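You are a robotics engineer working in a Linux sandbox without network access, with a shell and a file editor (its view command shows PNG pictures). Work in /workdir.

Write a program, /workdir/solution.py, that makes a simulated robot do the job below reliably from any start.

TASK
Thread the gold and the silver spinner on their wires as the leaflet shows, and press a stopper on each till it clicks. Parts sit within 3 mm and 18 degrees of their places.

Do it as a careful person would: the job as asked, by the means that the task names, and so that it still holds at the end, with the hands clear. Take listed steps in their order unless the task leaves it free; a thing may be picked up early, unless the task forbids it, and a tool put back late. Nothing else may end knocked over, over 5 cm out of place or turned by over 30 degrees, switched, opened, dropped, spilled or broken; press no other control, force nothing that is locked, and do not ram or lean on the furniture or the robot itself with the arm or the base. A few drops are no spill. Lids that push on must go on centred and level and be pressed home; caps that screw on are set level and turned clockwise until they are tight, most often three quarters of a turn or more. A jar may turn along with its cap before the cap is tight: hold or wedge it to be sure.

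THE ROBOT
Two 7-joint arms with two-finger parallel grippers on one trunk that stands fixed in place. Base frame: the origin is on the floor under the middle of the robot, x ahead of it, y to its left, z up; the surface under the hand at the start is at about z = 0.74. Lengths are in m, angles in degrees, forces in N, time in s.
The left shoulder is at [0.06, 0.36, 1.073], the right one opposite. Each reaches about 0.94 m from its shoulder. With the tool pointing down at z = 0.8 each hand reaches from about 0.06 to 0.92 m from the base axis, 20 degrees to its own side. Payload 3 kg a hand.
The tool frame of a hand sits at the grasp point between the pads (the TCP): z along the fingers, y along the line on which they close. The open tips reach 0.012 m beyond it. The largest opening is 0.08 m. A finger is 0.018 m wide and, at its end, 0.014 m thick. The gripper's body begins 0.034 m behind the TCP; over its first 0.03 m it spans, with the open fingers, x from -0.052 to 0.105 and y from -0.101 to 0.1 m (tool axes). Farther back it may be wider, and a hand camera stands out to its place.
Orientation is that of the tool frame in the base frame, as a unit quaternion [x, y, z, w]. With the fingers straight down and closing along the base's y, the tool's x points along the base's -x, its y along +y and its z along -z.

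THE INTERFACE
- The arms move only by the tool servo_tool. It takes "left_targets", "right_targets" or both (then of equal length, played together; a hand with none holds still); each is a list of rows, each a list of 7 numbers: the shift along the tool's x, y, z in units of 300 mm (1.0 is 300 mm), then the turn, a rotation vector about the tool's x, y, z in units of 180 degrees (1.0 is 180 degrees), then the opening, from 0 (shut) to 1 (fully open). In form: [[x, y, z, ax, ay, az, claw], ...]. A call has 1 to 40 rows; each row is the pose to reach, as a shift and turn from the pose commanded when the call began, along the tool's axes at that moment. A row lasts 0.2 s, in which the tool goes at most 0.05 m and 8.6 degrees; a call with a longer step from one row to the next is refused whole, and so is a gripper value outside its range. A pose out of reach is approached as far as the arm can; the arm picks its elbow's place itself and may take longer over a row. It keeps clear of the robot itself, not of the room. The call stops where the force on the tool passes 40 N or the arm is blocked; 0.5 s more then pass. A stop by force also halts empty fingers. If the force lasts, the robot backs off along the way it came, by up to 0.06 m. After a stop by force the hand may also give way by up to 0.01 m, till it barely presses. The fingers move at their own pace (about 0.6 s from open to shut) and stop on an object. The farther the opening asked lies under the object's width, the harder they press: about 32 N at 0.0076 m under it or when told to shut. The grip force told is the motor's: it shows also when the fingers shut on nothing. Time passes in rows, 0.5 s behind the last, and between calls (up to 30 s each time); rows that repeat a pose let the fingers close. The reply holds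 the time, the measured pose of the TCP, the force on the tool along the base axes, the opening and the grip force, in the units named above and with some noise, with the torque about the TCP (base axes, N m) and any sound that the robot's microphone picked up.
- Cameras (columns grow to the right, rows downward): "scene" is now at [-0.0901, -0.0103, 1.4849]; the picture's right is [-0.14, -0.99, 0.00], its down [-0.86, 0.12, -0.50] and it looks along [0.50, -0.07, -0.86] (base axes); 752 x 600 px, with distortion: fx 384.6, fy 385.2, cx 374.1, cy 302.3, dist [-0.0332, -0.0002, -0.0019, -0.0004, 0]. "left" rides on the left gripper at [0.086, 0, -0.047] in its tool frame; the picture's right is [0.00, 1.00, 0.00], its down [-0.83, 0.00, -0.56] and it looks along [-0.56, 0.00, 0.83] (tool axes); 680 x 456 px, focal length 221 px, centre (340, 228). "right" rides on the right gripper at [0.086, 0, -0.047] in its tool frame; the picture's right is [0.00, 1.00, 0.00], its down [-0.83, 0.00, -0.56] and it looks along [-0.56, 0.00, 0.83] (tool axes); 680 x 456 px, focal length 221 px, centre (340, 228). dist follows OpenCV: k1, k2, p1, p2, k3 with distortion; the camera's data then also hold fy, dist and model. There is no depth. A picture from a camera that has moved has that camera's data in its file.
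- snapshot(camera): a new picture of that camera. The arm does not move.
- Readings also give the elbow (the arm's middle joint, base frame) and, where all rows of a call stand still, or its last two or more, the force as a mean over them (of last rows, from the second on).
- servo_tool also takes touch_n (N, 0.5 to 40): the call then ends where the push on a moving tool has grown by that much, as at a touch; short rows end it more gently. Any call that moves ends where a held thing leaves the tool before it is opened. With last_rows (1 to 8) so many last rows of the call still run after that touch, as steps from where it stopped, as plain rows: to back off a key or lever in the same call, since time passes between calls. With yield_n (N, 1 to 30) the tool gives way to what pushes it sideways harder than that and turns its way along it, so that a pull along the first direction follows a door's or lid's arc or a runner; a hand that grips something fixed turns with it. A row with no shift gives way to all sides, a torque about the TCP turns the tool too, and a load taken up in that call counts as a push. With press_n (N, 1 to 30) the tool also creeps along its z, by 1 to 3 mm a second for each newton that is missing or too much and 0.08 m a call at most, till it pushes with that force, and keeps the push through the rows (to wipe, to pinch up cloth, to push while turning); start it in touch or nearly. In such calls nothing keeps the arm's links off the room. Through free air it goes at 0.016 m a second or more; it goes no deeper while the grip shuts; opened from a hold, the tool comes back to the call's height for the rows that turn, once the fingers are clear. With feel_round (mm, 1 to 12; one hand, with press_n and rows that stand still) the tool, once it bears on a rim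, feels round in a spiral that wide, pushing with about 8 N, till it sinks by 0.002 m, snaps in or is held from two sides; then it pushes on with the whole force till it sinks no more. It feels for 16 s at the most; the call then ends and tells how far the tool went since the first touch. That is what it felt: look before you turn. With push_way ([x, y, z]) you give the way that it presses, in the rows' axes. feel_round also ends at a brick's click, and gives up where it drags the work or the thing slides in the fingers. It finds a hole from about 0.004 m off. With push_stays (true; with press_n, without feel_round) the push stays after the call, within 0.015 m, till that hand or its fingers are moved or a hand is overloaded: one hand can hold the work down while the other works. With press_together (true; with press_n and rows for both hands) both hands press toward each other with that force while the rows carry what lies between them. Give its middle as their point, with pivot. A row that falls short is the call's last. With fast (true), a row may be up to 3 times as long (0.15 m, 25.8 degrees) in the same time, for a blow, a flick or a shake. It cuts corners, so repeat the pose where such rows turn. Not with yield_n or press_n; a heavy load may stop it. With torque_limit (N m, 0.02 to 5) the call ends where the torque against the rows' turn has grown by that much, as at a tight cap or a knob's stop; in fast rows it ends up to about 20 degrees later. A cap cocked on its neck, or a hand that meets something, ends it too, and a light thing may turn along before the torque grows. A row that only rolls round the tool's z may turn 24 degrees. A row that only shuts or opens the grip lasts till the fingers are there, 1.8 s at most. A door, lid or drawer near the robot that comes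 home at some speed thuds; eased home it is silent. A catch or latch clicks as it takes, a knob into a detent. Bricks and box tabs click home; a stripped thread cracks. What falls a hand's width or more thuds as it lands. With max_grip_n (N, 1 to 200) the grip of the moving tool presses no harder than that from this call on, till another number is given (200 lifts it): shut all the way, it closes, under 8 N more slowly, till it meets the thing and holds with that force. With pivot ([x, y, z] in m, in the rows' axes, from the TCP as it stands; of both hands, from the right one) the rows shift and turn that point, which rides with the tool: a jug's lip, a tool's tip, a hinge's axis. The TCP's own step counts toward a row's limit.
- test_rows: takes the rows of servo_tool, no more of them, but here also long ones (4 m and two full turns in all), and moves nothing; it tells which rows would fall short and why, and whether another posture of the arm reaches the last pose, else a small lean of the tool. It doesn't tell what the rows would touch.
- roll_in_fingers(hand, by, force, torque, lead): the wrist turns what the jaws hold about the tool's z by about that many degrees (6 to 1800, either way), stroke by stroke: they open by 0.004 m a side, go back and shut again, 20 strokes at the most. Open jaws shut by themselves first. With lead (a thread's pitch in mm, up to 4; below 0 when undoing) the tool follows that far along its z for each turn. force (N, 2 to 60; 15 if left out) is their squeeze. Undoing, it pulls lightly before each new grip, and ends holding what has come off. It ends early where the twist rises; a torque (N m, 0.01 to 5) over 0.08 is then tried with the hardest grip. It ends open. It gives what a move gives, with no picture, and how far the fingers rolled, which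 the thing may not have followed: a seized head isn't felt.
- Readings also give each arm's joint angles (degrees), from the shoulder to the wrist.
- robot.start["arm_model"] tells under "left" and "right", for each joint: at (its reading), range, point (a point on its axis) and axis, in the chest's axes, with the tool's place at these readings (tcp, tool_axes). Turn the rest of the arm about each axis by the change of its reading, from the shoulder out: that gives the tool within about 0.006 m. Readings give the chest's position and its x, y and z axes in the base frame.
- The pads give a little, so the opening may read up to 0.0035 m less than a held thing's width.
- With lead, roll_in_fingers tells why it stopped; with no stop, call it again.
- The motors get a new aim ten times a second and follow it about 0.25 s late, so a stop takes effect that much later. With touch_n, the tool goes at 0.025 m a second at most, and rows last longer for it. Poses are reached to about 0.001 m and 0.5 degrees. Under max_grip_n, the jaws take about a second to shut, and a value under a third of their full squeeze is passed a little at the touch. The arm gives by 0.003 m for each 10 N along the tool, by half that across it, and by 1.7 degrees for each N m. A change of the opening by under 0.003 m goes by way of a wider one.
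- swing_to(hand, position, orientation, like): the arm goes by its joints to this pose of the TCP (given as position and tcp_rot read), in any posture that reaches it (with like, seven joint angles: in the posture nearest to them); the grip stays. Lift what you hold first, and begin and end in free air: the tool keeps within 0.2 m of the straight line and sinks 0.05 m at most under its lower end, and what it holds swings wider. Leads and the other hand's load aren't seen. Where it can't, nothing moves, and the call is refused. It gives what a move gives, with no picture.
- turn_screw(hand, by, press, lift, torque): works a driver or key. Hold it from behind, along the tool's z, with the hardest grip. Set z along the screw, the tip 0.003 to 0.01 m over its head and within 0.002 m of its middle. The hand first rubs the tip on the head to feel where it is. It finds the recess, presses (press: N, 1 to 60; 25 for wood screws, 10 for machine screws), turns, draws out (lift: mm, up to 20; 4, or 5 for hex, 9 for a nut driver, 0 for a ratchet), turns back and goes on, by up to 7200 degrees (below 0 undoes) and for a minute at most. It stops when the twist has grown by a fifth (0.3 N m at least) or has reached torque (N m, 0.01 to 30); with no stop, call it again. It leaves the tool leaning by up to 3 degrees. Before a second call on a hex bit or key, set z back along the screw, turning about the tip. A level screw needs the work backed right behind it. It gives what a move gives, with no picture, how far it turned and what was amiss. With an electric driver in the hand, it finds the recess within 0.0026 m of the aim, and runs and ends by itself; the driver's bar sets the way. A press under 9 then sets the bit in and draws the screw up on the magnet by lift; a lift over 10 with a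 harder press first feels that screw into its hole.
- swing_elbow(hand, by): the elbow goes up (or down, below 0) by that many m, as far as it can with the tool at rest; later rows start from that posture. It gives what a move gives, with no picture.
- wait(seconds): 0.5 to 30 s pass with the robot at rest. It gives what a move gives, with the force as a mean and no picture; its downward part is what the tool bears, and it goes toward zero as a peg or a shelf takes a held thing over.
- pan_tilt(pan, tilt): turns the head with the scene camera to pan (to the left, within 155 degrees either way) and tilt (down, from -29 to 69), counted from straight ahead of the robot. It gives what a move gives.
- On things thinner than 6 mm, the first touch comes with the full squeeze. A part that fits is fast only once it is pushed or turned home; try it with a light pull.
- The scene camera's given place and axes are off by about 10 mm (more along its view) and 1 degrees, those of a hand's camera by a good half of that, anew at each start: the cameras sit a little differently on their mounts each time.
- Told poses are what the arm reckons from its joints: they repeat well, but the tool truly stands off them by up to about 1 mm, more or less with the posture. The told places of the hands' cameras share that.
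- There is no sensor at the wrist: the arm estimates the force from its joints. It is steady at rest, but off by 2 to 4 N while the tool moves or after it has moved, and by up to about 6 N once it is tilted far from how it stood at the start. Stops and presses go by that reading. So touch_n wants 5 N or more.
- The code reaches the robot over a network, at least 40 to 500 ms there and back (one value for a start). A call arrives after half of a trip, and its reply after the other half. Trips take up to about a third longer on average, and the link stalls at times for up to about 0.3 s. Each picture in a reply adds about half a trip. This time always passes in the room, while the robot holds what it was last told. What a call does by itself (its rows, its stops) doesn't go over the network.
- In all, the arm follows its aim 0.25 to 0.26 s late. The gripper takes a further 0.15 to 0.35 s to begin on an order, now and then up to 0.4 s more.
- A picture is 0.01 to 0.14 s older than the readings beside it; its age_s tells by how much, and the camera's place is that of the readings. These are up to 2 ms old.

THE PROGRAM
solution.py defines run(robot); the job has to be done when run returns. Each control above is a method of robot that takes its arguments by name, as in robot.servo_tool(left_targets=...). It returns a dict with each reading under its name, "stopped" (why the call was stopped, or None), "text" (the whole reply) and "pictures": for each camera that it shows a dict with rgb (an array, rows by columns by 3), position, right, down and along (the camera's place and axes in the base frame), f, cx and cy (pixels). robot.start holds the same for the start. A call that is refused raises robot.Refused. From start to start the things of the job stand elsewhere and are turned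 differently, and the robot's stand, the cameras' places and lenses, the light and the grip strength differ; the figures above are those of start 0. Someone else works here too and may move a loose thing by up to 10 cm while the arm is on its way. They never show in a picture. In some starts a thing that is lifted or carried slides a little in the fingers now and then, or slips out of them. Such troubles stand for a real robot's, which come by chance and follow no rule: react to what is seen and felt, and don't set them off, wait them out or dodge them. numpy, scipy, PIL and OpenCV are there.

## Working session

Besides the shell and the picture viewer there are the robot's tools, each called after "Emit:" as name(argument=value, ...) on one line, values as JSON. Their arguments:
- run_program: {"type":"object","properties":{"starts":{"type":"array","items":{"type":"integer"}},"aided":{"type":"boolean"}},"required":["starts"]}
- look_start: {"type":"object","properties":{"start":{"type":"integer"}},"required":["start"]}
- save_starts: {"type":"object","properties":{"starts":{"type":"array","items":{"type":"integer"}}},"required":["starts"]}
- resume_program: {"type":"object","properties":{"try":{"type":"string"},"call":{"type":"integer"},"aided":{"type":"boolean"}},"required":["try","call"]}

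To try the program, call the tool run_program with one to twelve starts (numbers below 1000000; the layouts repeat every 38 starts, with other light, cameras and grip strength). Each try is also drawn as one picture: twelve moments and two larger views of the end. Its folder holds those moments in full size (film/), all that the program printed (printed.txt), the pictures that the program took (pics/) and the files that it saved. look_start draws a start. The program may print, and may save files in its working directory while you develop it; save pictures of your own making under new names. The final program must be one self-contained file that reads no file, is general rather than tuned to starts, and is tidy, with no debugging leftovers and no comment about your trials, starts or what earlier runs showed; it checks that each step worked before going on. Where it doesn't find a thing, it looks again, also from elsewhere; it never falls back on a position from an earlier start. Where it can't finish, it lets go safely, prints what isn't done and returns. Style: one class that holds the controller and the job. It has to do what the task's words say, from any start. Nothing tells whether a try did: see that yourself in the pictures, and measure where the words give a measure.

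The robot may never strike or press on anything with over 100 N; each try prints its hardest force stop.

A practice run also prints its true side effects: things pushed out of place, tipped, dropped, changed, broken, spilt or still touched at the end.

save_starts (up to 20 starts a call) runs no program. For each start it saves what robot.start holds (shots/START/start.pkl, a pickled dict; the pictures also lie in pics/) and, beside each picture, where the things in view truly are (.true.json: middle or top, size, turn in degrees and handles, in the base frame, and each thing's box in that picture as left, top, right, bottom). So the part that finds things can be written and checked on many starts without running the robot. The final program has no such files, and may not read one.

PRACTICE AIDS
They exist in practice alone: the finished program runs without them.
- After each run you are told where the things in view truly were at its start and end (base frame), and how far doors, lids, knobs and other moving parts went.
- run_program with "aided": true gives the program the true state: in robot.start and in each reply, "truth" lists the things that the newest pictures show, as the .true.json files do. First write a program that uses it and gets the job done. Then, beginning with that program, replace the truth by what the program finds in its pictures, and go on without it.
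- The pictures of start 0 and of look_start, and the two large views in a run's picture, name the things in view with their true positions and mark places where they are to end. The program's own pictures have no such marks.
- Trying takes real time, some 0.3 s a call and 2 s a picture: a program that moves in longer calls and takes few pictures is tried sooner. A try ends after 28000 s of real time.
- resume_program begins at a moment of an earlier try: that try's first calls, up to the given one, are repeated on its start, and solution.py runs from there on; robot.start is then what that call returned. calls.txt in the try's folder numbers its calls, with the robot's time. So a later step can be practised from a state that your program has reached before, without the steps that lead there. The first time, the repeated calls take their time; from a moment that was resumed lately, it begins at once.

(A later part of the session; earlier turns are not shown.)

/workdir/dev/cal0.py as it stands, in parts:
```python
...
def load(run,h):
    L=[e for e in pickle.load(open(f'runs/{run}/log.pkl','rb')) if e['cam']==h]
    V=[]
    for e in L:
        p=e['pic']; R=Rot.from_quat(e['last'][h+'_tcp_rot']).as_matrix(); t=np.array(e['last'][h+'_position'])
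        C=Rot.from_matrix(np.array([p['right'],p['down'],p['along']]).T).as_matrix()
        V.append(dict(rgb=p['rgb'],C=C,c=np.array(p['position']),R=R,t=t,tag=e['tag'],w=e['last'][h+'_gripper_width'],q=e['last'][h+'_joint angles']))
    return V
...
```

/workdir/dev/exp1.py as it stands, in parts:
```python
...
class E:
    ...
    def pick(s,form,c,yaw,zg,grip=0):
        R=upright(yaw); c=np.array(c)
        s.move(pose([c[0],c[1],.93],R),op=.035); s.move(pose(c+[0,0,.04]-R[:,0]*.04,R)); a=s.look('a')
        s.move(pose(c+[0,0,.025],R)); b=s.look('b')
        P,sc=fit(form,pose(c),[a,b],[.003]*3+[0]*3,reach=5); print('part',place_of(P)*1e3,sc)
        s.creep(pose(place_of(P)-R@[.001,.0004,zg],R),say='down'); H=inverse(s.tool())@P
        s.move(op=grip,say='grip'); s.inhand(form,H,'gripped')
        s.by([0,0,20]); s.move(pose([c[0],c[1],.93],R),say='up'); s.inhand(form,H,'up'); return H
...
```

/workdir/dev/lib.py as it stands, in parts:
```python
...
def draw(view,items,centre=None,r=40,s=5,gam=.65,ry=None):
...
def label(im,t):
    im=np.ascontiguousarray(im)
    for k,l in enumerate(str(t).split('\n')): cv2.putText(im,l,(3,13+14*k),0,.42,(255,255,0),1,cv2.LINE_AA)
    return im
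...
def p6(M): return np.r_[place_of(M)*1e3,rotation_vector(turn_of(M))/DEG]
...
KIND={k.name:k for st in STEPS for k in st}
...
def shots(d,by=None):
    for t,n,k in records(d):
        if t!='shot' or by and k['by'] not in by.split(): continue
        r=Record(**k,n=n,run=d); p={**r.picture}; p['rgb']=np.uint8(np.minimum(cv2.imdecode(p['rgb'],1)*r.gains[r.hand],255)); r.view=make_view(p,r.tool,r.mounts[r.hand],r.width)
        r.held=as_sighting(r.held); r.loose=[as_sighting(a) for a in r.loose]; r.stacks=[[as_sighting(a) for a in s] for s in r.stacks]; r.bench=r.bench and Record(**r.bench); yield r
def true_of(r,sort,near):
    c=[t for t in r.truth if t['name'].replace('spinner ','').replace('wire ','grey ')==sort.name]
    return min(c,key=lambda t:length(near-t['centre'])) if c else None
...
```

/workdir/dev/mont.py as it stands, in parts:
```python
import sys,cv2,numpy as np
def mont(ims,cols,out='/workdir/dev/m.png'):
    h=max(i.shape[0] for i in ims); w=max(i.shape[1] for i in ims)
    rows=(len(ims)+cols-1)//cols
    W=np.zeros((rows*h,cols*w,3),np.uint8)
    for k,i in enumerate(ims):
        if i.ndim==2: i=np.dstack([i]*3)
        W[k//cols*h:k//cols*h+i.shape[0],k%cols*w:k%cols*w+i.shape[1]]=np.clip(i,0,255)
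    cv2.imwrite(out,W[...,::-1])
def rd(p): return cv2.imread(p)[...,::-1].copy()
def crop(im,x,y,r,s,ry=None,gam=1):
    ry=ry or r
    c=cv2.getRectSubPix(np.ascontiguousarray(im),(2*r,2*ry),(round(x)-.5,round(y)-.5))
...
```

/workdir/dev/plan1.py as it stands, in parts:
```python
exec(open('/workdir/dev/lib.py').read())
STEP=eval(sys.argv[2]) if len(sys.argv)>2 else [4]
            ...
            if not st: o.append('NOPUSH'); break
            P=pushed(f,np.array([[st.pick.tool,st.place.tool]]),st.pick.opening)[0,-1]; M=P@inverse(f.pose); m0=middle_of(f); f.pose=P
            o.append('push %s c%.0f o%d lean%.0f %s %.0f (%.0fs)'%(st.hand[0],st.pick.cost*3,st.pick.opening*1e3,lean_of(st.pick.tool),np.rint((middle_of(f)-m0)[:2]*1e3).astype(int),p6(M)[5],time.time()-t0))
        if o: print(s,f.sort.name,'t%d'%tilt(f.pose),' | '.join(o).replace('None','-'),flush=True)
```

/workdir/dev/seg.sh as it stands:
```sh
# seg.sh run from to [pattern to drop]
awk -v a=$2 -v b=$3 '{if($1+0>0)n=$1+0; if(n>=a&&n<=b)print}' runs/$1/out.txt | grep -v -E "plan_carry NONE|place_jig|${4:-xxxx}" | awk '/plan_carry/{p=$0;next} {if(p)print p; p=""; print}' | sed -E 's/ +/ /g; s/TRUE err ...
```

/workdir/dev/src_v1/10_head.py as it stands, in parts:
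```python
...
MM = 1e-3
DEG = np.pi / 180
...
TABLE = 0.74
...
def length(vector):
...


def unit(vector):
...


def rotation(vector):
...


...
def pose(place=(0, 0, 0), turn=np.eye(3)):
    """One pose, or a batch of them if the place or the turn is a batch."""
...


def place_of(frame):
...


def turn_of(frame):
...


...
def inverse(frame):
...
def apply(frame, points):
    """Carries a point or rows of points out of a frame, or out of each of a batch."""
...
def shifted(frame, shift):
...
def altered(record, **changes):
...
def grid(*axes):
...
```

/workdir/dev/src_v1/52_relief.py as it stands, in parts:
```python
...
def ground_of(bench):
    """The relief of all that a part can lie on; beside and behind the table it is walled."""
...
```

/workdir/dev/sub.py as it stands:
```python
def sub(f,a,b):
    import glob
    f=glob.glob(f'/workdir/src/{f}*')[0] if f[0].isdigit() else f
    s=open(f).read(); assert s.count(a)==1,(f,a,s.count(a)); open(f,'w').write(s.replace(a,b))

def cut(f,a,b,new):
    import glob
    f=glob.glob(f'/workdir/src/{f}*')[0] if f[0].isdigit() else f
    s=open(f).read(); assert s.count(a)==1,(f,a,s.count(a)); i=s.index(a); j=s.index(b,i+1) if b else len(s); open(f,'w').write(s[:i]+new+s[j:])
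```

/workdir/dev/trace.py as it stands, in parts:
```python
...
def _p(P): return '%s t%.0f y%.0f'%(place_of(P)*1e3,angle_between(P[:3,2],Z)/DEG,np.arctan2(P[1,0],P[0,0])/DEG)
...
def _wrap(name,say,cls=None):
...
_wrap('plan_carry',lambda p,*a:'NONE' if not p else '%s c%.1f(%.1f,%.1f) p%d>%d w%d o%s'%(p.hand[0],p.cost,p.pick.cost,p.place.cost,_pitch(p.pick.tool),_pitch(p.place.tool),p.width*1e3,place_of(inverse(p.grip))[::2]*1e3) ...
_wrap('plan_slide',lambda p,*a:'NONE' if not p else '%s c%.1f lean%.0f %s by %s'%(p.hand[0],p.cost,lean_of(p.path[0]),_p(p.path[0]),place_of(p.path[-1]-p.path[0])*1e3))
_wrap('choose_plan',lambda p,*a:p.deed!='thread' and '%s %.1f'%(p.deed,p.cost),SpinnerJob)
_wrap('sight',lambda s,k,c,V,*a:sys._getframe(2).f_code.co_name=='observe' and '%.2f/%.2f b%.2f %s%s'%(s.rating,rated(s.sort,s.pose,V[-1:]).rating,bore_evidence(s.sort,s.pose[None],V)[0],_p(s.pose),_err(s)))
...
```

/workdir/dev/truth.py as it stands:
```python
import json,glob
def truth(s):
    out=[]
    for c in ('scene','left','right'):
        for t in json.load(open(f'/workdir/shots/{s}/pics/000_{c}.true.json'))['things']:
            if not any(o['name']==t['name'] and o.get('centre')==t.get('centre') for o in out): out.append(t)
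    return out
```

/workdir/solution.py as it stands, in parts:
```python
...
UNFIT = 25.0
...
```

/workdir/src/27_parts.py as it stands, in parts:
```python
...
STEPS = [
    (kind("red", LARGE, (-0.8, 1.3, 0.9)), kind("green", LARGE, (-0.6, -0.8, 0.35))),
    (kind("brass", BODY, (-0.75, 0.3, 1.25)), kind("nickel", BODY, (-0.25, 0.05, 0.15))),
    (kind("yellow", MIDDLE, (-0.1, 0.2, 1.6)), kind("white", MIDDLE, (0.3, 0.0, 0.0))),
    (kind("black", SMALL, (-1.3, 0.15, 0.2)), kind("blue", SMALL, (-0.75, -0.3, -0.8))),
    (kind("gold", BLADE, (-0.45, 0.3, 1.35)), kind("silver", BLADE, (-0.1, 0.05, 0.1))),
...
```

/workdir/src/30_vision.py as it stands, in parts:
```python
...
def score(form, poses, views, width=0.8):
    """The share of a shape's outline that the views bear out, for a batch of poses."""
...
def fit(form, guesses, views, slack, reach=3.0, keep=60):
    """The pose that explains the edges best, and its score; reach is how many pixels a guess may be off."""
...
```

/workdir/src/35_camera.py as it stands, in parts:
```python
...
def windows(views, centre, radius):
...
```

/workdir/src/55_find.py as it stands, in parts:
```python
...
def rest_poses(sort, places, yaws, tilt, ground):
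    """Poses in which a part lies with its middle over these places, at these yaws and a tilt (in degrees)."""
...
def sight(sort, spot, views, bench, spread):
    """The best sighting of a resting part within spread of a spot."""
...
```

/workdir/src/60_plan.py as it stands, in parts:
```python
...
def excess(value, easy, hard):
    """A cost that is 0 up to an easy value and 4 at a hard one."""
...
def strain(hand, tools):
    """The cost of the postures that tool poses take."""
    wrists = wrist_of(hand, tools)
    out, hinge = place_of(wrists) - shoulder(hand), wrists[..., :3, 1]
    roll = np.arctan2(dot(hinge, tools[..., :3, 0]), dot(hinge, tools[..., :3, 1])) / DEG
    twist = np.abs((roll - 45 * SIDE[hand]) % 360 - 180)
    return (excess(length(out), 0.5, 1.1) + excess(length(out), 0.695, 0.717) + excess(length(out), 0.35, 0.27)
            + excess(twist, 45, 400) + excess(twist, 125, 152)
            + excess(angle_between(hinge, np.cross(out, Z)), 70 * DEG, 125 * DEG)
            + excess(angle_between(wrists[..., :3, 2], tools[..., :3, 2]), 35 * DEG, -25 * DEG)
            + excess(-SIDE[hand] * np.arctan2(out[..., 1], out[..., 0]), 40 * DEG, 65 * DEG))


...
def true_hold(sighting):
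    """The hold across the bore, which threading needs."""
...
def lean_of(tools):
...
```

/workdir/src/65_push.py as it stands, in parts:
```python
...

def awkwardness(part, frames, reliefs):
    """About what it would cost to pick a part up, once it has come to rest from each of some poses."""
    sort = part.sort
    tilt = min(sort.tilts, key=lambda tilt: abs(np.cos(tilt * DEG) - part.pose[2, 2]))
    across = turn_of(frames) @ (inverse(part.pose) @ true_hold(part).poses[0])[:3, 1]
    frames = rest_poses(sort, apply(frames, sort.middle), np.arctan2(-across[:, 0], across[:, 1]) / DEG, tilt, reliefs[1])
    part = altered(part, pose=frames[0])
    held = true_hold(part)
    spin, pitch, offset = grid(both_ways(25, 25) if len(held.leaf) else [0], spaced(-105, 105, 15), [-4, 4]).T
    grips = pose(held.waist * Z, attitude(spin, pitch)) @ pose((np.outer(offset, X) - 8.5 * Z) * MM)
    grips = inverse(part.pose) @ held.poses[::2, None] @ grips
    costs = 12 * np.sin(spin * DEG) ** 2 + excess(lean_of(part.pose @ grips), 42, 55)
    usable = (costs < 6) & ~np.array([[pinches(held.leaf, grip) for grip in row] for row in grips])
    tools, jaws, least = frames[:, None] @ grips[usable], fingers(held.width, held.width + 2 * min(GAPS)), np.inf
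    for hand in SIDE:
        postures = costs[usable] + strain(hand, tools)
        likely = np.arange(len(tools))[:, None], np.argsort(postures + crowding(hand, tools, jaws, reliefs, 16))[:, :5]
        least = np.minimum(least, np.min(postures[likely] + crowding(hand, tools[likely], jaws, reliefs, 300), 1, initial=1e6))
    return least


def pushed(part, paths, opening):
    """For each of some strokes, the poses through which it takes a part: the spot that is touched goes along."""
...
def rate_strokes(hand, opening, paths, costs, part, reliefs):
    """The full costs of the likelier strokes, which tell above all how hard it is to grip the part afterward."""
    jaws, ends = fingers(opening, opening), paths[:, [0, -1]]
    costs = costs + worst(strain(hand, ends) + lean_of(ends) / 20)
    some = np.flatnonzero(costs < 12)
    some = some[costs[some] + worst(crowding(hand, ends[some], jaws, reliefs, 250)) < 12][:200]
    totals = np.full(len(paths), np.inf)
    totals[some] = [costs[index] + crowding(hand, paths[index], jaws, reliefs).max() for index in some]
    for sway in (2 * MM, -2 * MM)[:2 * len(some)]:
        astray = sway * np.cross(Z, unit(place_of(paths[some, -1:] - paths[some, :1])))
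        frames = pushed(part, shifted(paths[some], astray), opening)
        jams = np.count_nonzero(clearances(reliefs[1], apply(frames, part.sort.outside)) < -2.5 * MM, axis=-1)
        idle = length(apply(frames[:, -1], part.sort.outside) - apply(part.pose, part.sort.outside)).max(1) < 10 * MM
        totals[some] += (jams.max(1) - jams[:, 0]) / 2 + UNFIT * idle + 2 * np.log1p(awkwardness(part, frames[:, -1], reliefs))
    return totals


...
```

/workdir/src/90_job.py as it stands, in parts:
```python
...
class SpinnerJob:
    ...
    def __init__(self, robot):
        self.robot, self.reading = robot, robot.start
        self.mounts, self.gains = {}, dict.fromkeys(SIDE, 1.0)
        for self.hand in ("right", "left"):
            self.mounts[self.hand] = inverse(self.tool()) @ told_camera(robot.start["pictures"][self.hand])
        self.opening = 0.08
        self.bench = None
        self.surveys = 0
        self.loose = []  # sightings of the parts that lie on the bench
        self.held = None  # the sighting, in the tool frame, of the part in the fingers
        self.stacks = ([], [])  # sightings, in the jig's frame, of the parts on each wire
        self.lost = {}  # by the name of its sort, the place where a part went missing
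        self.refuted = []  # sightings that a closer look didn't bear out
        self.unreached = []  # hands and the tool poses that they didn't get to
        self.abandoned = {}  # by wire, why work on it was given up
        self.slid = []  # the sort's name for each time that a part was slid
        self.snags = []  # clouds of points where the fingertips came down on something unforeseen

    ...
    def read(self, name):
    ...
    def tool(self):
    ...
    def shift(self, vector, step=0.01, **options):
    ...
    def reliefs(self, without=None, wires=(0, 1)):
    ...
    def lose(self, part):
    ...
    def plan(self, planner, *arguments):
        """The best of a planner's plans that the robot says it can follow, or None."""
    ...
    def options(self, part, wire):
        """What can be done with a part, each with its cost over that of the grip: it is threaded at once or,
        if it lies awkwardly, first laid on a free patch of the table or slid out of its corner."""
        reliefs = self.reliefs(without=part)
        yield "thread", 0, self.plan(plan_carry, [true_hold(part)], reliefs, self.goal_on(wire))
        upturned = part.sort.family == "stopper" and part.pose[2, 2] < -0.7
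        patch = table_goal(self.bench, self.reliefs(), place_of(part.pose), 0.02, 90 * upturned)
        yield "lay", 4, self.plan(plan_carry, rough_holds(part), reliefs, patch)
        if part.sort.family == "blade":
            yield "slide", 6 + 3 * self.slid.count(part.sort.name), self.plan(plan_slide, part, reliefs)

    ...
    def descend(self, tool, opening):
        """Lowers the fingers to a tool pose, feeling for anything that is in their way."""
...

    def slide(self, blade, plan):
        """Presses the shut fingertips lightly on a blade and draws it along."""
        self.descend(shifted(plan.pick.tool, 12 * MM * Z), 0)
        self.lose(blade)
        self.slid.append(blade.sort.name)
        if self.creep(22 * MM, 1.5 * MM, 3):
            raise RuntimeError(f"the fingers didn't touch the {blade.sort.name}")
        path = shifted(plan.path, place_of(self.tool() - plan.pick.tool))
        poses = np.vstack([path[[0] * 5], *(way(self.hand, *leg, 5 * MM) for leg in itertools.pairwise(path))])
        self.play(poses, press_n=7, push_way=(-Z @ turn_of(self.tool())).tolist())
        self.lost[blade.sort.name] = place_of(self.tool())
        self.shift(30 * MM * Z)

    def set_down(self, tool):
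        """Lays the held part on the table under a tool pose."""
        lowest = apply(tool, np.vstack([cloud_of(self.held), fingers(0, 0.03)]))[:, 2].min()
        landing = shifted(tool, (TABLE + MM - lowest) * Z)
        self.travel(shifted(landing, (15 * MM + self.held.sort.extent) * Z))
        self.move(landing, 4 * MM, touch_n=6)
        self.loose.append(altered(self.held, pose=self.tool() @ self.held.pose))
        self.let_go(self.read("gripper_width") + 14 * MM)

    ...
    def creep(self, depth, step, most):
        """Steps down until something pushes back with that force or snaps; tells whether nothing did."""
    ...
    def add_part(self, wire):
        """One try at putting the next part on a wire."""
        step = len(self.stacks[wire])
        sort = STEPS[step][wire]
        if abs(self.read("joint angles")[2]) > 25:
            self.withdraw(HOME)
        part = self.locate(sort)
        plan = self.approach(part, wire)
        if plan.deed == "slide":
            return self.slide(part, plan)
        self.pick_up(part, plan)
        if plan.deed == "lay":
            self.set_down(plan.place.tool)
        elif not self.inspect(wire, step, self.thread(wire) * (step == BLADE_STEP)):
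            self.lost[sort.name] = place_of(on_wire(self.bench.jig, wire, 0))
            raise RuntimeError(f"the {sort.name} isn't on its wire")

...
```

```bash
cd /workdir && cat > /tmp/e1.py <<'EOF'
import sys; sys.path.insert(0,'/workdir/dev')
from sub import *
cut('65','def awkwardness(','    held = true_hold(part)\n','''def rested(part, frames, ground):
    """The poses in which a part comes to rest after it was pushed to these."""
    sort, across = part.sort, turn_of(frames @ inverse(part.pose) @ true_hold(part).poses[0]) @ Y
    tilt = min(sort.tilts, key=lambda tilt: abs(np.cos(tilt * DEG) - part.pose[2, 2]))
    return rest_poses(sort, apply(frames, sort.middle), np.arctan2(-across[:, 0], across[:, 1]) / DEG, tilt, ground)


def awkwardness(sort, frames, reliefs):
    """About what it would cost to pick a part up, for each of some poses that differ in place and yaw alone."""
    part = Record(sort=sort, pose=frames[0])
''')
sub('65','''        totals[some] += (jams.max(1) - jams[:, 0]) / 2 + UNFIT * idle + 2 * np.log1p(awkwardness(part, frames[:, -1], reliefs))
''','''        grip_costs = awkwardness(part.sort, rested(part, frames[:, -1], reliefs[1]), reliefs)
        totals[some] += (jams.max(1) - jams[:, 0]) / 2 + UNFIT * idle + 2 * np.log1p(grip_costs)
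''')
sub('60','''    return (excess(length(out), 0.5, 1.1) + excess(length(out), 0.695, 0.717) + excess(length(out), 0.35, 0.27)
''','''    return (sum(excess(length(out), *span) for span in ((0.35, 0.27), (0.5, 1.1), (0.695, 0.717), (0.717, 0.72)))
''')
sub('/workdir/dev/plan1.py','f.pose=P\n','f.pose=rested(f,P[None],R[1])[0]\n')
cut('90','    def slide(self','    def set_down(self','''    def push(self, part, plan):
        """Feels for the ground beside a part, and skims along it to push the part."""
        self.descend(shifted(plan.pick.tool, 2 * MM * Z), plan.pick.opening)
        self.pushes.append(part.sort.name)
        self.creep(5 * MM, MM, 3.5)
        self.shift(1.5 * MM * Z)
        self.shift(place_of(plan.place.tool - plan.pick.tool), 5 * MM, touch_n=9)
        self.lose(altered(part, pose=pushed(part, np.array([[plan.pick.tool, self.tool()]]), self.opening)[0, -1]))
        self.shift(3 * MM * unit(place_of(plan.pick.tool - plan.place.tool)))
        self.shift(30 * MM * Z)

''')
sub('90','''        if plan.deed == "slide":
            return self.slide(part, plan)''','''        if plan.deed == "push":
            return self.push(part, plan)''')
sub('90','''        if part.sort.family == "blade":
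            yield "slide", 6 + 3 * self.slid.count(part.sort.name), self.plan(plan_slide, part, reliefs)''','''        yield "push", 6 + 2 * self.pushes.count(part.sort.name), self.plan(plan_push, part, reliefs)''')
sub('90','or slid out of its corner','or pushed out of its corner')
sub('90','''self.slid = []  # the sort's name for each time that a part was slid''','''self.pushes = []  # the sort's name for each time that a part was pushed''')
cut('/workdir/dev/trace.py',"_wrap('plan_slide'","_wrap('choose_plan'","_wrap('plan_push',lambda p,part,*a:'NONE' if not p else '%s c%.1f o%d lean%.0f by %s -> %s'%(p.hand[0],3*p.pick.cost,p.pick.opening*1e3,lean_of(p.pick.tool),place_of(p.place.tool-p.pick.tool)[:2]*1e3,_p(pushed(part,np.array([[p.pick.tool,p.place.tool]]),p.pick.opening)[0,-1])))\n")
EOF
python /tmp/e1.py; export OMP_NUM_THREADS=1; (python dev/plan1.py '[15,6,37,3,9]' & python dev/plan1.py '[1,2,4,8,12,14,18,21,23,24,29,31]'; wait) 2>&1 | cut -c1-300; W=170 sh dev/seg.sh 025_start3 616 760 'fit_jig|plan_slide' | head -60
```

```text
1 silver blade t40 d - r - | push r c1 o6 lean2 [-56 -20] -176 (34s) | DIRECT r c2.4(0.1,1.0) p0>40 w7 o[-3.  7.]
15 gold blade t40 d - r - | push l c19 o6 lean17 [ -1 -18] 58 (17s) | d 21 r 6 | push l c20 o78 lean21 [  4 -11] 12 (13s) | d 12 r 8 | push l c21 o6 lean34 [ 0 17] -11 (15s) | d - r 6
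2 gold blade t40 d - r - | push l c1 o6 lean9 [-13   5] -39 (34s) | DIRECT r c2.5(0.5,0.9) p-10>30 w7 o[-3.  6.]
6 silver blade t40 d - r 15 | push r c2 o6 lean16 [-13  -5] 45 (23s) | DIRECT r c3.4(0.7,1.2) p-10>30 w7 o[-3.  7.]
2 silver blade t40 d 7 r 12 | push r c1 o6 lean7 [ 24 -91] -49 (21s) | DIRECT r c2.6(0.1,1.1) p0>40 w7 o[-3.  7.]
4 gold blade t51 d - r 0
37 silver blade t40 d - r - | push r c13 o78 lean8 [-18  46] -135 (24s) | d - r - | push r c7 o78 lean7 [ 8 23] -61 (26s) | DIRECT l c10.8(2.9,6.5) p-10>30 w7 o[-2.  8.]
4 silver blade t40 d - r - | push r c5 o6 lean20 [ 7 18] 73 (21s) | d - r - | push r c5 o6 lean13 [  3 -68] -63 (18s) | DIRECT r c5.2(2.4,1.4) p10>-30 w7 o[2. 8.]
3 gold blade t119 d - r 15 | push l c18 o78 lean39 [13 58] -93 (22s) | DIRECT l c24.5(5.5,14.4) p30>-90 w7 o[-6.  9.]
9 gold blade t40 d - r 0
8 silver blade t40 d - r - | push r c2 o6 lean2 [ 16 -22] 55 (21s) | DIRECT r c2.9(0.3,1.3) p0>40 w7 o[-3.  7.]
9 silver blade t40 d - r - | push r c1 o6 lean7 [-63  -1] 4 (25s) | DIRECT r c2.6(0.1,1.2) p0>40 w7 o[-3.  7.]
12 silver blade t40 d - r - | push r c2 o6 lean7 [-13 -12] -43 (17s) | DIRECT r c2.5(0.2,1.0) p0>40 w7 o[-3.  7.]
14 gold blade t40 d - r - | push l c5 o78 lean7 [ 20 -22] 52 (19s) | DIRECT l c9.7(1.2,7.0) p10>-30 w7 o[2. 8.]
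18 silver blade t40 d - r - | push r c2 o6 lean6 [-17 -74] 151 (23s) | DIRECT r c6.5(3.7,0.6) p-20>20 w7 o[-2.  9.]
21 silver blade t119 d - r 9 | push r c2 o6 lean12 [  8 -51] 90 (19s) | DIRECT r c14.9(2.8,10.9) p40>-80 w7 o[-3.  7.]
23 gold blade t51 d - r 0
23 silver blade t40 d - r - | push r c1 o6 lean1 [-1 40] -136 (35s) | DIRECT l c2.8(0.6,0.9) p0>-40 w7 o[3. 7.]
24 gold blade t40 d - r - | push l c1 o6 lean3 [  3 -55] 150 (38s) | DIRECT r c2.4(0.1,1.0) p0>-40 w7 o[3. 7.]
29 gold blade t122 d - r 4
29 silver blade t40 d - r - | push r c2 o6 lean9 [-28  41] 132 (28s) | DIRECT r c4.3(0.4,2.0) p10>50 w7 o[-3.  8.]
31 gold blade t28 d 11 r 2
31 silver blade t40 d - r - | push r c3 o6 lean13 [-24  22] -90 (18s) | DIRECT r c6.8(3.8,0.8) p-20>20 w7 o[-2.  9.]
 616 868 sight 0.60/0.61 b-0.53 [873.9 7.8 751.1] t120 y104 E [-0. -0.5 0. ] t120 y105 
 616 868 plan_carry l c16.3(14.3,0.7) p40>40 w9 o[-3. 5.] 
 620 868 choose_plan lay 18.3 
 624 877 set_jaws width 6.8 F[0.5 0.8 0.9] 
 631 892 ===== gold blade
 633 898 plan_carry r c15.3(1.2,12.5) p30>-90 w7 o[-1.5 7. ] 
 639 907 sight 0.50/0.51 b-0.14 [570. -19.9 755.6] t29 y123 E [-1.3 1.1 1.4] t120 y121 
 642 910 sight 0.48/0.44 b-0.54 [569.8 -19.8 755.9] t29 y123 E [-1.4 1.2 1.5] t120 y121 
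 645 913 sight 0.38/0.30 b-1.08 [569. -18.9 756.8] t25 y123 E [-1.8 1.7 1.2] t120 y121 
 650 922 sight 0.53/0.47 b1.45 [571.2 -20.7 750.9] t119 y120 E [-1.1 0.6 -0.3] t120 y121 
 650 922 plan_carry r c14.6(1.1,12.4) p29>-90 w7 o[-1.5 7. ] 
 655 929 sight 0.52/0.43 b1.94 [571.2 -20.8 750.8] t119 y119 E [-1.1 0.5 -0.3] t120 y121 
 658 933 sight 0.47/0.46 b0.36 [570.5 -20.2 752.9] t114 y113 E [-1.5 0.6 -0. ] t120 y121 
 661 936 sight 0.36/0.31 b-0.12 [569.6 -22.3 754. ] t115 y113 E [-1.6 -0.3 1.5] t120 y121 
 661 936 plan_carry r c12.8(0.3,12.2) p25>-90 w7 o[1.5 5. ] 
 667 944 set_jaws width 6.8 F[-1.2 -1.9 -0.7] 
 676 959 sight_in_hand 0.31 moved [0.6 0. 1. ] turned [-0.7 -0. 0.5] E [ 1.4 -0.4 0.4] t6 y113 
 676 959 sight_in_hand 0.31 moved [0.6 0. 1. ] turned [-0.7 -0. 0.5] E [ 1.4 -0.4 0.4] t6 y113 
 676 959 sight_in_hand 0.34 moved [1.1 0. 1.7] turned [-0.7 -5.1 0.8] E [ 0.6 -0.3 2.4] t6 y113 
 682 968 creep True 889.5:0/0 888.0:2/1 884.8:-0/2 883.7:0/3 881.9:-1/1
 684 970 ! thud [ 650.2 -135.7 862.8] [-2.7, 0.7, 1.3]
 691 984 sight_on_wire gold blade 0.16 dz-7.6 [ 648.2 -131.9 849. ] t9 y160 E [ 18.7 -105.2 88.4] t40 y-63 
 697 995 sight_on_wire gold blade 0.21 dz-3.7 [ 649.2 -131.6 852.9] t11 y-51 E [ 36.9 -116.4 91.8] t40 y-63 
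 710 1018 sight_on_wire gold blade -0.12 dz-3.2 [ 649.2 -132.5 853.4] t9 y111 E [ 26.3 -99.2 92.8] t40 y-63 
 715 1025 sight_on_wire gold blade -0.13 dz3.2 [ 649.5 -131.8 859.8] t9 y-11 E [ 41.2 -111. 99. ] t40 y-63 
 721 1035 sight_on_wire gold blade 0.04 dz13.4 [ 648.8 -131.7 870. ] t8 y-95 E [ 28.8 -120. 109.6] t40 y-63 
 735 1062 sight_on_wire gold blade -0.11 dz-4.7 [ 649. -132.1 851.9] t9 y111 E [ 26. -98.7 91.4] t40 y-63 
 740 1069 sight_on_wire gold blade -0.23 dz-4.5 [ 649.3 -132.2 852.1] t9 y-116 E [ 25.6 -119. 91.4] t40 y-63 
 746 1079 sight_on_wire gold blade 0.03 dz13.0 [ 648.8 -132. 869.6] t7 y-94 E [ 29. -120.4 109.3] t40 y-63 
 760 1106 sight_on_wire gold blade -0.08 dz-5.5 [ 648.6 -132.2 851.1] t9 y111 E [ 25.7 -98.8 90.5] t40 y-63 
```

```bash
cd /workdir && export OMP_NUM_THREADS=1; cat dev/exam1.py; cat > /tmp/a.py <<'EOF'
exec(open('/workdir/dev/lib.py').read())
ims=[]; k=KIND['gold blade']
for r in shots('025_start3'):
    if r.n in (639,645,650,661):
        b=r.bench; b.ground=ground_of(b); t=true_of(r,k,place_of(r.tool)); P=rest_poses(k,np.array(t['centre']),t['yaw'],120,b.ground)[0]
        P2=rest_poses(k,np.array(t['centre']),t['yaw']+180,120,b.ground)[0]; P=max((P,P2),key=lambda P:score(k.shape,P[None],[r.view])[0])
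        F,sc=fit(k.shape,P,[r.view],[.002,.002,0,0,0,.1],reach=4)
        ims.append(label(draw(r.view,[(k.shape,F)],apply(P,k.middle),r=70,s=3),'%d %.2f %s'%(r.n,sc,p6(F@inverse(P))[5:])))
    if r.n in (673,674,675,676):
        ims.append(label(draw(r.view,[(k.shape,r.tool@r.held.pose)],r=70,s=3),'%d'%r.n))
mont(ims,3)
EOF
python /tmp/a.py; grep -h "sight_on_wire" runs/02[35]*/out.txt | awk '{k=$4" "$5; r=$6; e=$0; sub(/.*TRUE err \[/,"",e); split(e,v," "); bad=(v[1]*v[1]+v[2]*v[2]+v[3]*v[3]>200); if($0!~/TRUE/)bad=2; print k,bad,r}' | sort -k1,3 -k4,4n | awk '{k=$1" "$2" "$3; n[k]++; if(n[k]<=4)s[k]=s[k]" "$4; m[k]=$4} END{for(k in n)print k,n[k],s[k],"..",m[k]}' | sort
```

```text
exec(open('/workdir/dev/lib.py').read())
ims=[]
for a in sys.argv[1:]:
    d,name,n0,n1=a.split(':'); sort=next(k for k in KIND.values() if k.name.startswith(name)); R=[r for r in shots(d) if int(n0)<=r.n<=int(n1)][-3:]
    t=true_of(R[-1],sort,place_of(R[-1].tool)) or true_of(R[0],sort,place_of(R[0].tool)); c=np.array(t['centre']); b=R[-1].bench; b.ground=ground_of(b)
    V=windows([r.view for r in R],c,sort.extent+20*MM); s=sight(sort,c,V,b,5*MM); print(a,'%.2f'%s.rating,tilt(s.pose),(middle_of(s)-c)*1e3,sort.colour)
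    for r,v in zip(R,V):
        print('  score %.2f'%score(sort.shape,s.pose[None],[v])[0],np.nanmedian(tints_at(apply(s.pose,sort.inside),middle_of(s),sort.extent+8*MM,[v]),0))
        ims.append(label(draw(r.view,[(sort.shape,s.pose)],centre=c,r=50,s=3),r.n))
mont(ims,3)
black bead 0 18  0.54 0.59 0.61 0.63 .. 0.81
blue bead 0 17  0.51 0.55 0.58 0.61 .. 0.78
brass body 0 18  0.41 0.43 0.44 0.45 .. 0.57
gold blade 0 69  0.40 0.40 0.41 0.42 .. 0.68
gold blade 1 77  -0.23 -0.18 -0.17 -0.17 .. 0.21
green bead 0 18  0.51 0.52 0.53 0.53 .. 0.64
grey stopper 0 58  0.31 0.32 0.32 0.34 .. 0.61
nickel body 0 17  0.29 0.33 0.35 0.35 .. 0.54
orange bead 0 18  -0.48 -0.47 -0.46 0.56 .. 0.70
pink bead 0 16  0.54 0.56 0.57 0.57 .. 0.72
red bead 0 18  0.53 0.53 0.56 0.57 .. 0.73
silver blade 0 64  0.32 0.41 0.42 0.42 .. 0.67
white bead 0 18  0.18 0.28 0.31 0.32 .. 0.51
yellow bead 0 18  0.47 0.47 0.50 0.51 .. 0.65
```

View /workdir/dev/m.png

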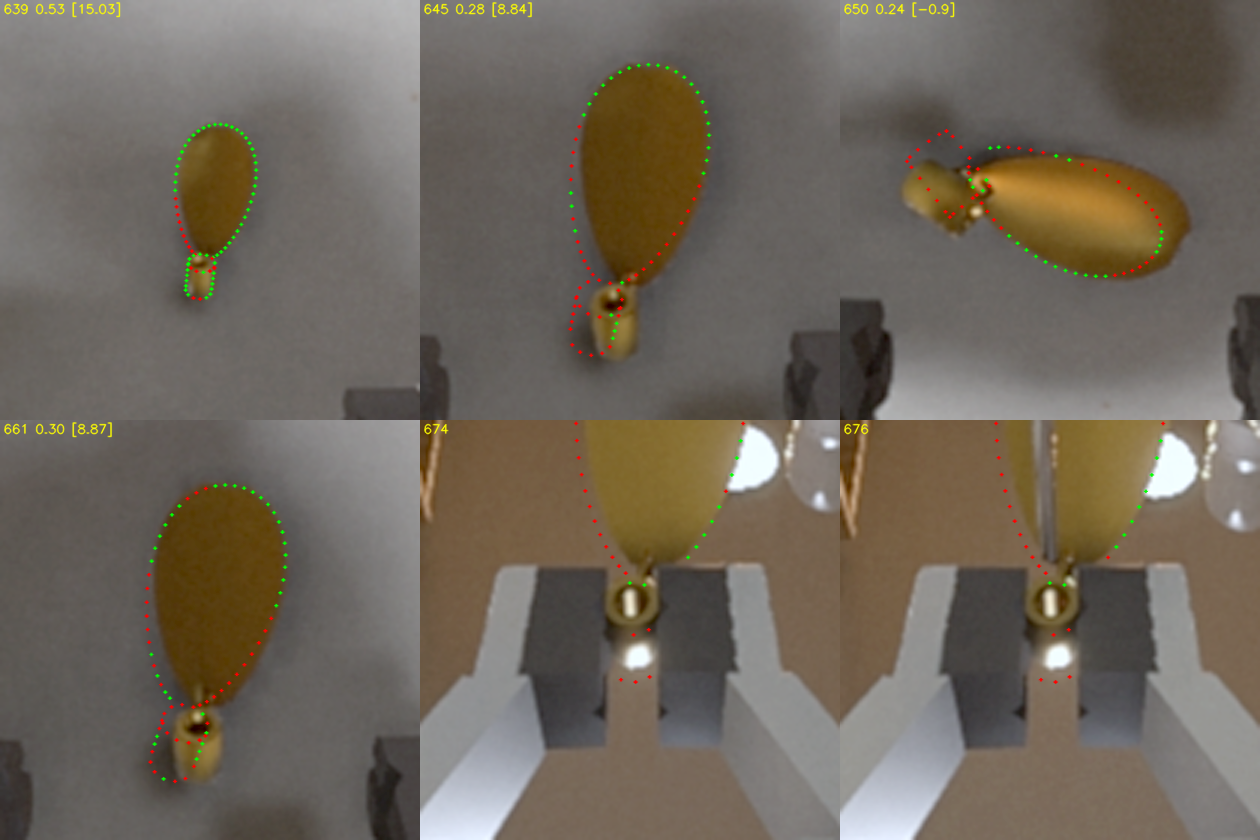

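```bash
cd /workdir && export OMP_NUM_THREADS=1; sed -n '/^def fit(/,/^$/p;/^def refine/,/^$/p' src/30_vision.py; sed -n '/^def fit(/,/^def /p' src/30_vision.py | tail -n +4; cat > /tmp/a.py <<'EOF'
exec(open('/workdir/dev/lib.py').read())
import itertools
G=[]
for d in sorted(glob.glob('runs/02[35]*')):
    d=d[5:]; cur=None
    for r in shots(d,'examine look_at'):
        if r.held or 4 not in map(len,r.stacks) or min(map(len,r.stacks))<4: continue
        k=STEPS[4][len(r.stacks[0])>4]; t=true_of(r,k,place_of(r.tool))
        if not t or t['centre'][2]>.8 or length(place_of(r.tool)-t['centre'])>.14: continue
        key=(d,k.name,r.hand,tuple(np.round(t['centre'],3)))
        if key!=cur: G.append(dict(run=d,n=r.n,name=k.name,t=t,bench=vars(r.bench),views=[])); cur=key
        if len(G[-1]['views'])<7: G[-1]['views']+=[vars(v) for v in windows([r.view],np.array(t['centre']),k.extent+20*MM)]
for g in G:
    for v in g['views']: v['edges']=None
pickle.dump(G,open('dev/blades.pkl','wb')); print(len(G),[(g['run'][9:],g['t']['tilt'],len(g['views'])) for g in G])
EOF
python /tmp/a.py; ls -la dev/blades.pkl
```

```text
def refine(form, poses, views, slack, widths, anchors=None):
    """Draws a batch of poses onto the edges.

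def fit(form, guesses, views, slack, reach=3.0, keep=60):
    """The pose that explains the edges best, and its score; reach is how many pixels a guess may be off."""
    guesses = anchors = np.reshape(guesses, (-1, 4, 4))
    for width in np.geomspace(reach, 0.8, 4):
        if len(guesses) > keep:
            best = np.argsort(-score(form, guesses, views, width))[:keep]
            guesses, anchors = guesses[best], anchors[best]
        guesses = refine(form, guesses, views, slack, [width] * 3, anchors)
        keep = max(keep // 2, 4)
    scores = score(form, guesses, views)
    return guesses[scores.argmax()], scores.max()

    for width in np.geomspace(reach, 0.8, 4):
        if len(guesses) > keep:
            best = np.argsort(-score(form, guesses, views, width))[:keep]
            guesses, anchors = guesses[best], anchors[best]
        guesses = refine(form, guesses, views, slack, [width] * 3, anchors)
        keep = max(keep // 2, 4)
    scores = score(form, guesses, views)
    return guesses[scores.argmax()], scores.max()


64 [('11', 40, 7), ('11', 40, 7), ('11', 40, 7), ('11', 40, 7), ('13', 52, 7), ('13', 40, 7), ('13', 40, 7), ('13', 40, 6), ('16', 40, 7), ('16', 40, 7), ('20', 40, 7), ('20', 40, 7), ('20', 40, 7), ('20', 40, 7), ('20', 40, 6), ('24', 40, 4), ('24', 40, 7), ('24', 40, 7), ('24', 40, 7), ('26', 40, 7), ('26', 40, 7), ('27', 40, 7), ('27', 40, 7), ('28', 40, 7), ('28', 40, 7), ('4', 52, 4), ('4', 52, 7), ('4', 40, 7), ('4', 40, 7), ('4', 40, 6), ('6', 40, 7), ('6', 52, 7), ('6', 40, 4), ('6', 40, 7), ('15', 40, 7), ('15', 40, 4), ('15', 40, 7), ('15', 40, 7), ('15', 40, 7), ('15', 44, 7), ('15', 44, 7), ('15', 40, 7), ('15', 44, 7), ('15', 40, 7), ('16', 40, 7), ('16', 40, 7), ('3', 120, 7), ('3', 120, 7), ('3', 120, 7), ('3', 120, 7), ('3',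 120, 7), ('3', 30, 7), ('35', 50, 4), ('35', 40, 7), ('35', 44, 7), ('35', 40, 7), ('35', 40, 7), ('35', 40, 7), ('37', 29, 7), ('37', 40, 7), ('37', 40, 4), ('37', 40, 7), ('7', 120, 7), ('7', 40, 7)]
-rw-r--r-- 1 agent agent 50825592 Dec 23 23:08 dev/blades.pkl
```

```bash
cd /workdir && export OMP_NUM_THREADS=1; sed -n '/^def refine(/,/^def fit/p' src/30_vision.py | head -24; cat > /tmp/a.py <<'EOF'
exec(open('/workdir/dev/lib.py').read())
G=pickle.load(open('dev/blades.pkl','rb')); ims=[]
for g in G:
    t=g['t']
    if t['tilt']==40 and g['n']%5: continue
    k=KIND[g['name']]; V=[Record(**v) for v in g['views']]; b=Record(**g['bench']); b.ground=ground_of(b); c=np.array(t['centre'])
    T=120 if t['tilt']>90 else -40
    P=rest_poses(k,c+grid([-3,0,3],[-3,0,3],[0])[:,None]*MM,np.arange(0,360,10),T,b.ground)
    ax=unit(k.middle); P=np.vstack([P@pose(k.middle,rotation(a*DEG*np.array([.53,0,-.85])))@pose(-k.middle) for a in (-30,-15,0,15,30)])
    F,sc=fit(k.shape,P,V,[.004,.004,.003,.3,.3,.2],reach=4,keep=100); s=sight(k,c,V,b,5*MM)
    print(g['run'][9:],g['n'],t['tilt'],'%.2f'%sc,'up',F[2,:3],'z %.1f'%(F[2,3]*1e3),'hov %.1f'%(1e3*(apply(F,k.outside)[:,2].min()-TABLE)),'| now %.2f'%score(k.shape,s.pose[None],V)[0],(place_of(s.pose)-place_of(F))*1e3)
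    if T==120 and len(ims)<8 and g['n']>600: ims+=[draw(v,[(k.shape,F)],apply(F,k.middle),r=60,s=3) for v in V[2:5]]
mont(ims,3)
EOF
python /tmp/a.py
```

```text
def refine(form, poses, views, slack, widths, anchors=None):
    """Draws a batch of poses onto the edges.

    slack holds the standard deviations of a pose about its anchor: three shifts and three turns.
    """
    anchors = poses if anchors is None else anchors
    stiffness = 1 / np.maximum(slack, 1e-6) ** 2
    for width in widths:
        drift = np.hstack([place_of(poses) - place_of(anchors),
                           rotation_vector(turn_of(poses) @ np.swapaxes(turn_of(anchors), -1, -2))])
        system, force = np.diag(stiffness) + np.zeros((len(poses), 6, 6)), -stiffness * drift
        for view in views:
            pairs = match(form, poses, view, width)
            slope = np.concatenate([pairs.pull, np.cross(pairs.points - place_of(poses)[:, None], pairs.pull)], -1)
            weighted = np.swapaxes(slope * (pairs.support / width ** 2)[..., None], 1, 2)
            system = system + weighted @ slope
            force = force + (weighted @ pairs.miss[..., None])[..., 0]
        step = np.linalg.solve(system, force[..., None])[..., 0]
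        poses = pose(place_of(poses) + step[:, :3], rotation(step[:, 3:]) @ turn_of(poses))
    return poses


def fit(form, guesses, views, slack, reach=3.0, keep=60):
11 570 40 0.69 up [0.66 0.   0.75] z 746.7 hov 0.7 | now 0.69 [ 0. -0.  0.]
13 375 52 0.58 up [0.79 0.02 0.61] z 747.1 hov 2.0 | now 0.58 [ 0. -0. -0.]
13 485 40 0.50 up [0.66 0.02 0.75] z 746.8 hov 0.8 | now 0.50 [ 0.01  0.   -0.  ]
20 440 40 0.49 up [0.66 0.01 0.76] z 746.2 hov 0.1 | now 0.49 [ 0.06 -0.   -0.03]
4 381 52 0.29 up [ 0.64 -0.25  0.72] z 752.8 hov 6.4 | now 0.48 [-7.18  5.82  8.82]
4 400 52 0.52 up [ 0.8  -0.02  0.6 ] z 746.3 hov 1.2 | now 0.51 [-0.17 -0.12  0.05]
6 385 40 0.71 up [ 0.65 -0.    0.76] z 746.7 hov 0.4 | now 0.71 [0. 0. 0.]
6 459 52 0.44 up [ 0.65 -0.45  0.62] z 745.6 hov 0.2 | now 0.43 [0.03 0.   0.09]
15 648 44 0.68 up [0.64 0.26 0.72] z 747.2 hov 0.6 | now 0.68 [0. 0. 0.]
15 706 44 0.68 up [0.64 0.27 0.72] z 747.2 hov 0.7 | now 0.68 [-0. -0.  0.]
15 813 44 0.69 up [0.64 0.26 0.72] z 747.1 hov 0.6 | now 0.69 [-0. -0. -0.]
3 408 120 0.65 up [-0.84  0.22 -0.49] z 750.9 hov -0.3 | now 0.65 [0.   0.   0.01]
3 468 120 0.66 up [-0.84  0.22 -0.5 ] z 750.9 hov 0.1 | now 0.66 [-0.  0.  0.]
3 529 120 0.65 up [-0.84  0.22 -0.49] z 751.2 hov 0.2 | now 0.65 [-0.  0.  0.]
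3 590 120 0.63 up [-0.84  0.21 -0.49] z 751.1 hov 0.2 | now 0.63 [-0.   -0.01  0.  ]
3 639 120 0.58 up [-0.85  0.24 -0.47] z 750.7 hov -1.1 | now 0.42 [-1.82 -0.74  4.53]
3 852 30 0.70 up [0.48 0.16 0.86] z 755.1 hov 0.0 | now 0.70 [-0.  0.  0.]
35 375 50 0.53 up [0.64 0.4  0.65] z 746.2 hov 0.7 | now 0.53 [-0.01 -0.01 -0.01]
35 507 44 0.54 up [0.66 0.25 0.71] z 745.8 hov 0.3 | now 0.54 [ 0.01  0.01 -0.01]
37 379 29 0.49 up [ 0.49 -0.02  0.87] z 755.6 hov 0.2 | now 0.49 [-0. -0.  0.]
7 386 120 0.49 up [-0.85 -0.22 -0.48] z 751.1 hov -0.3 | now 0.49 [-0.    0.01  0.  ]
```

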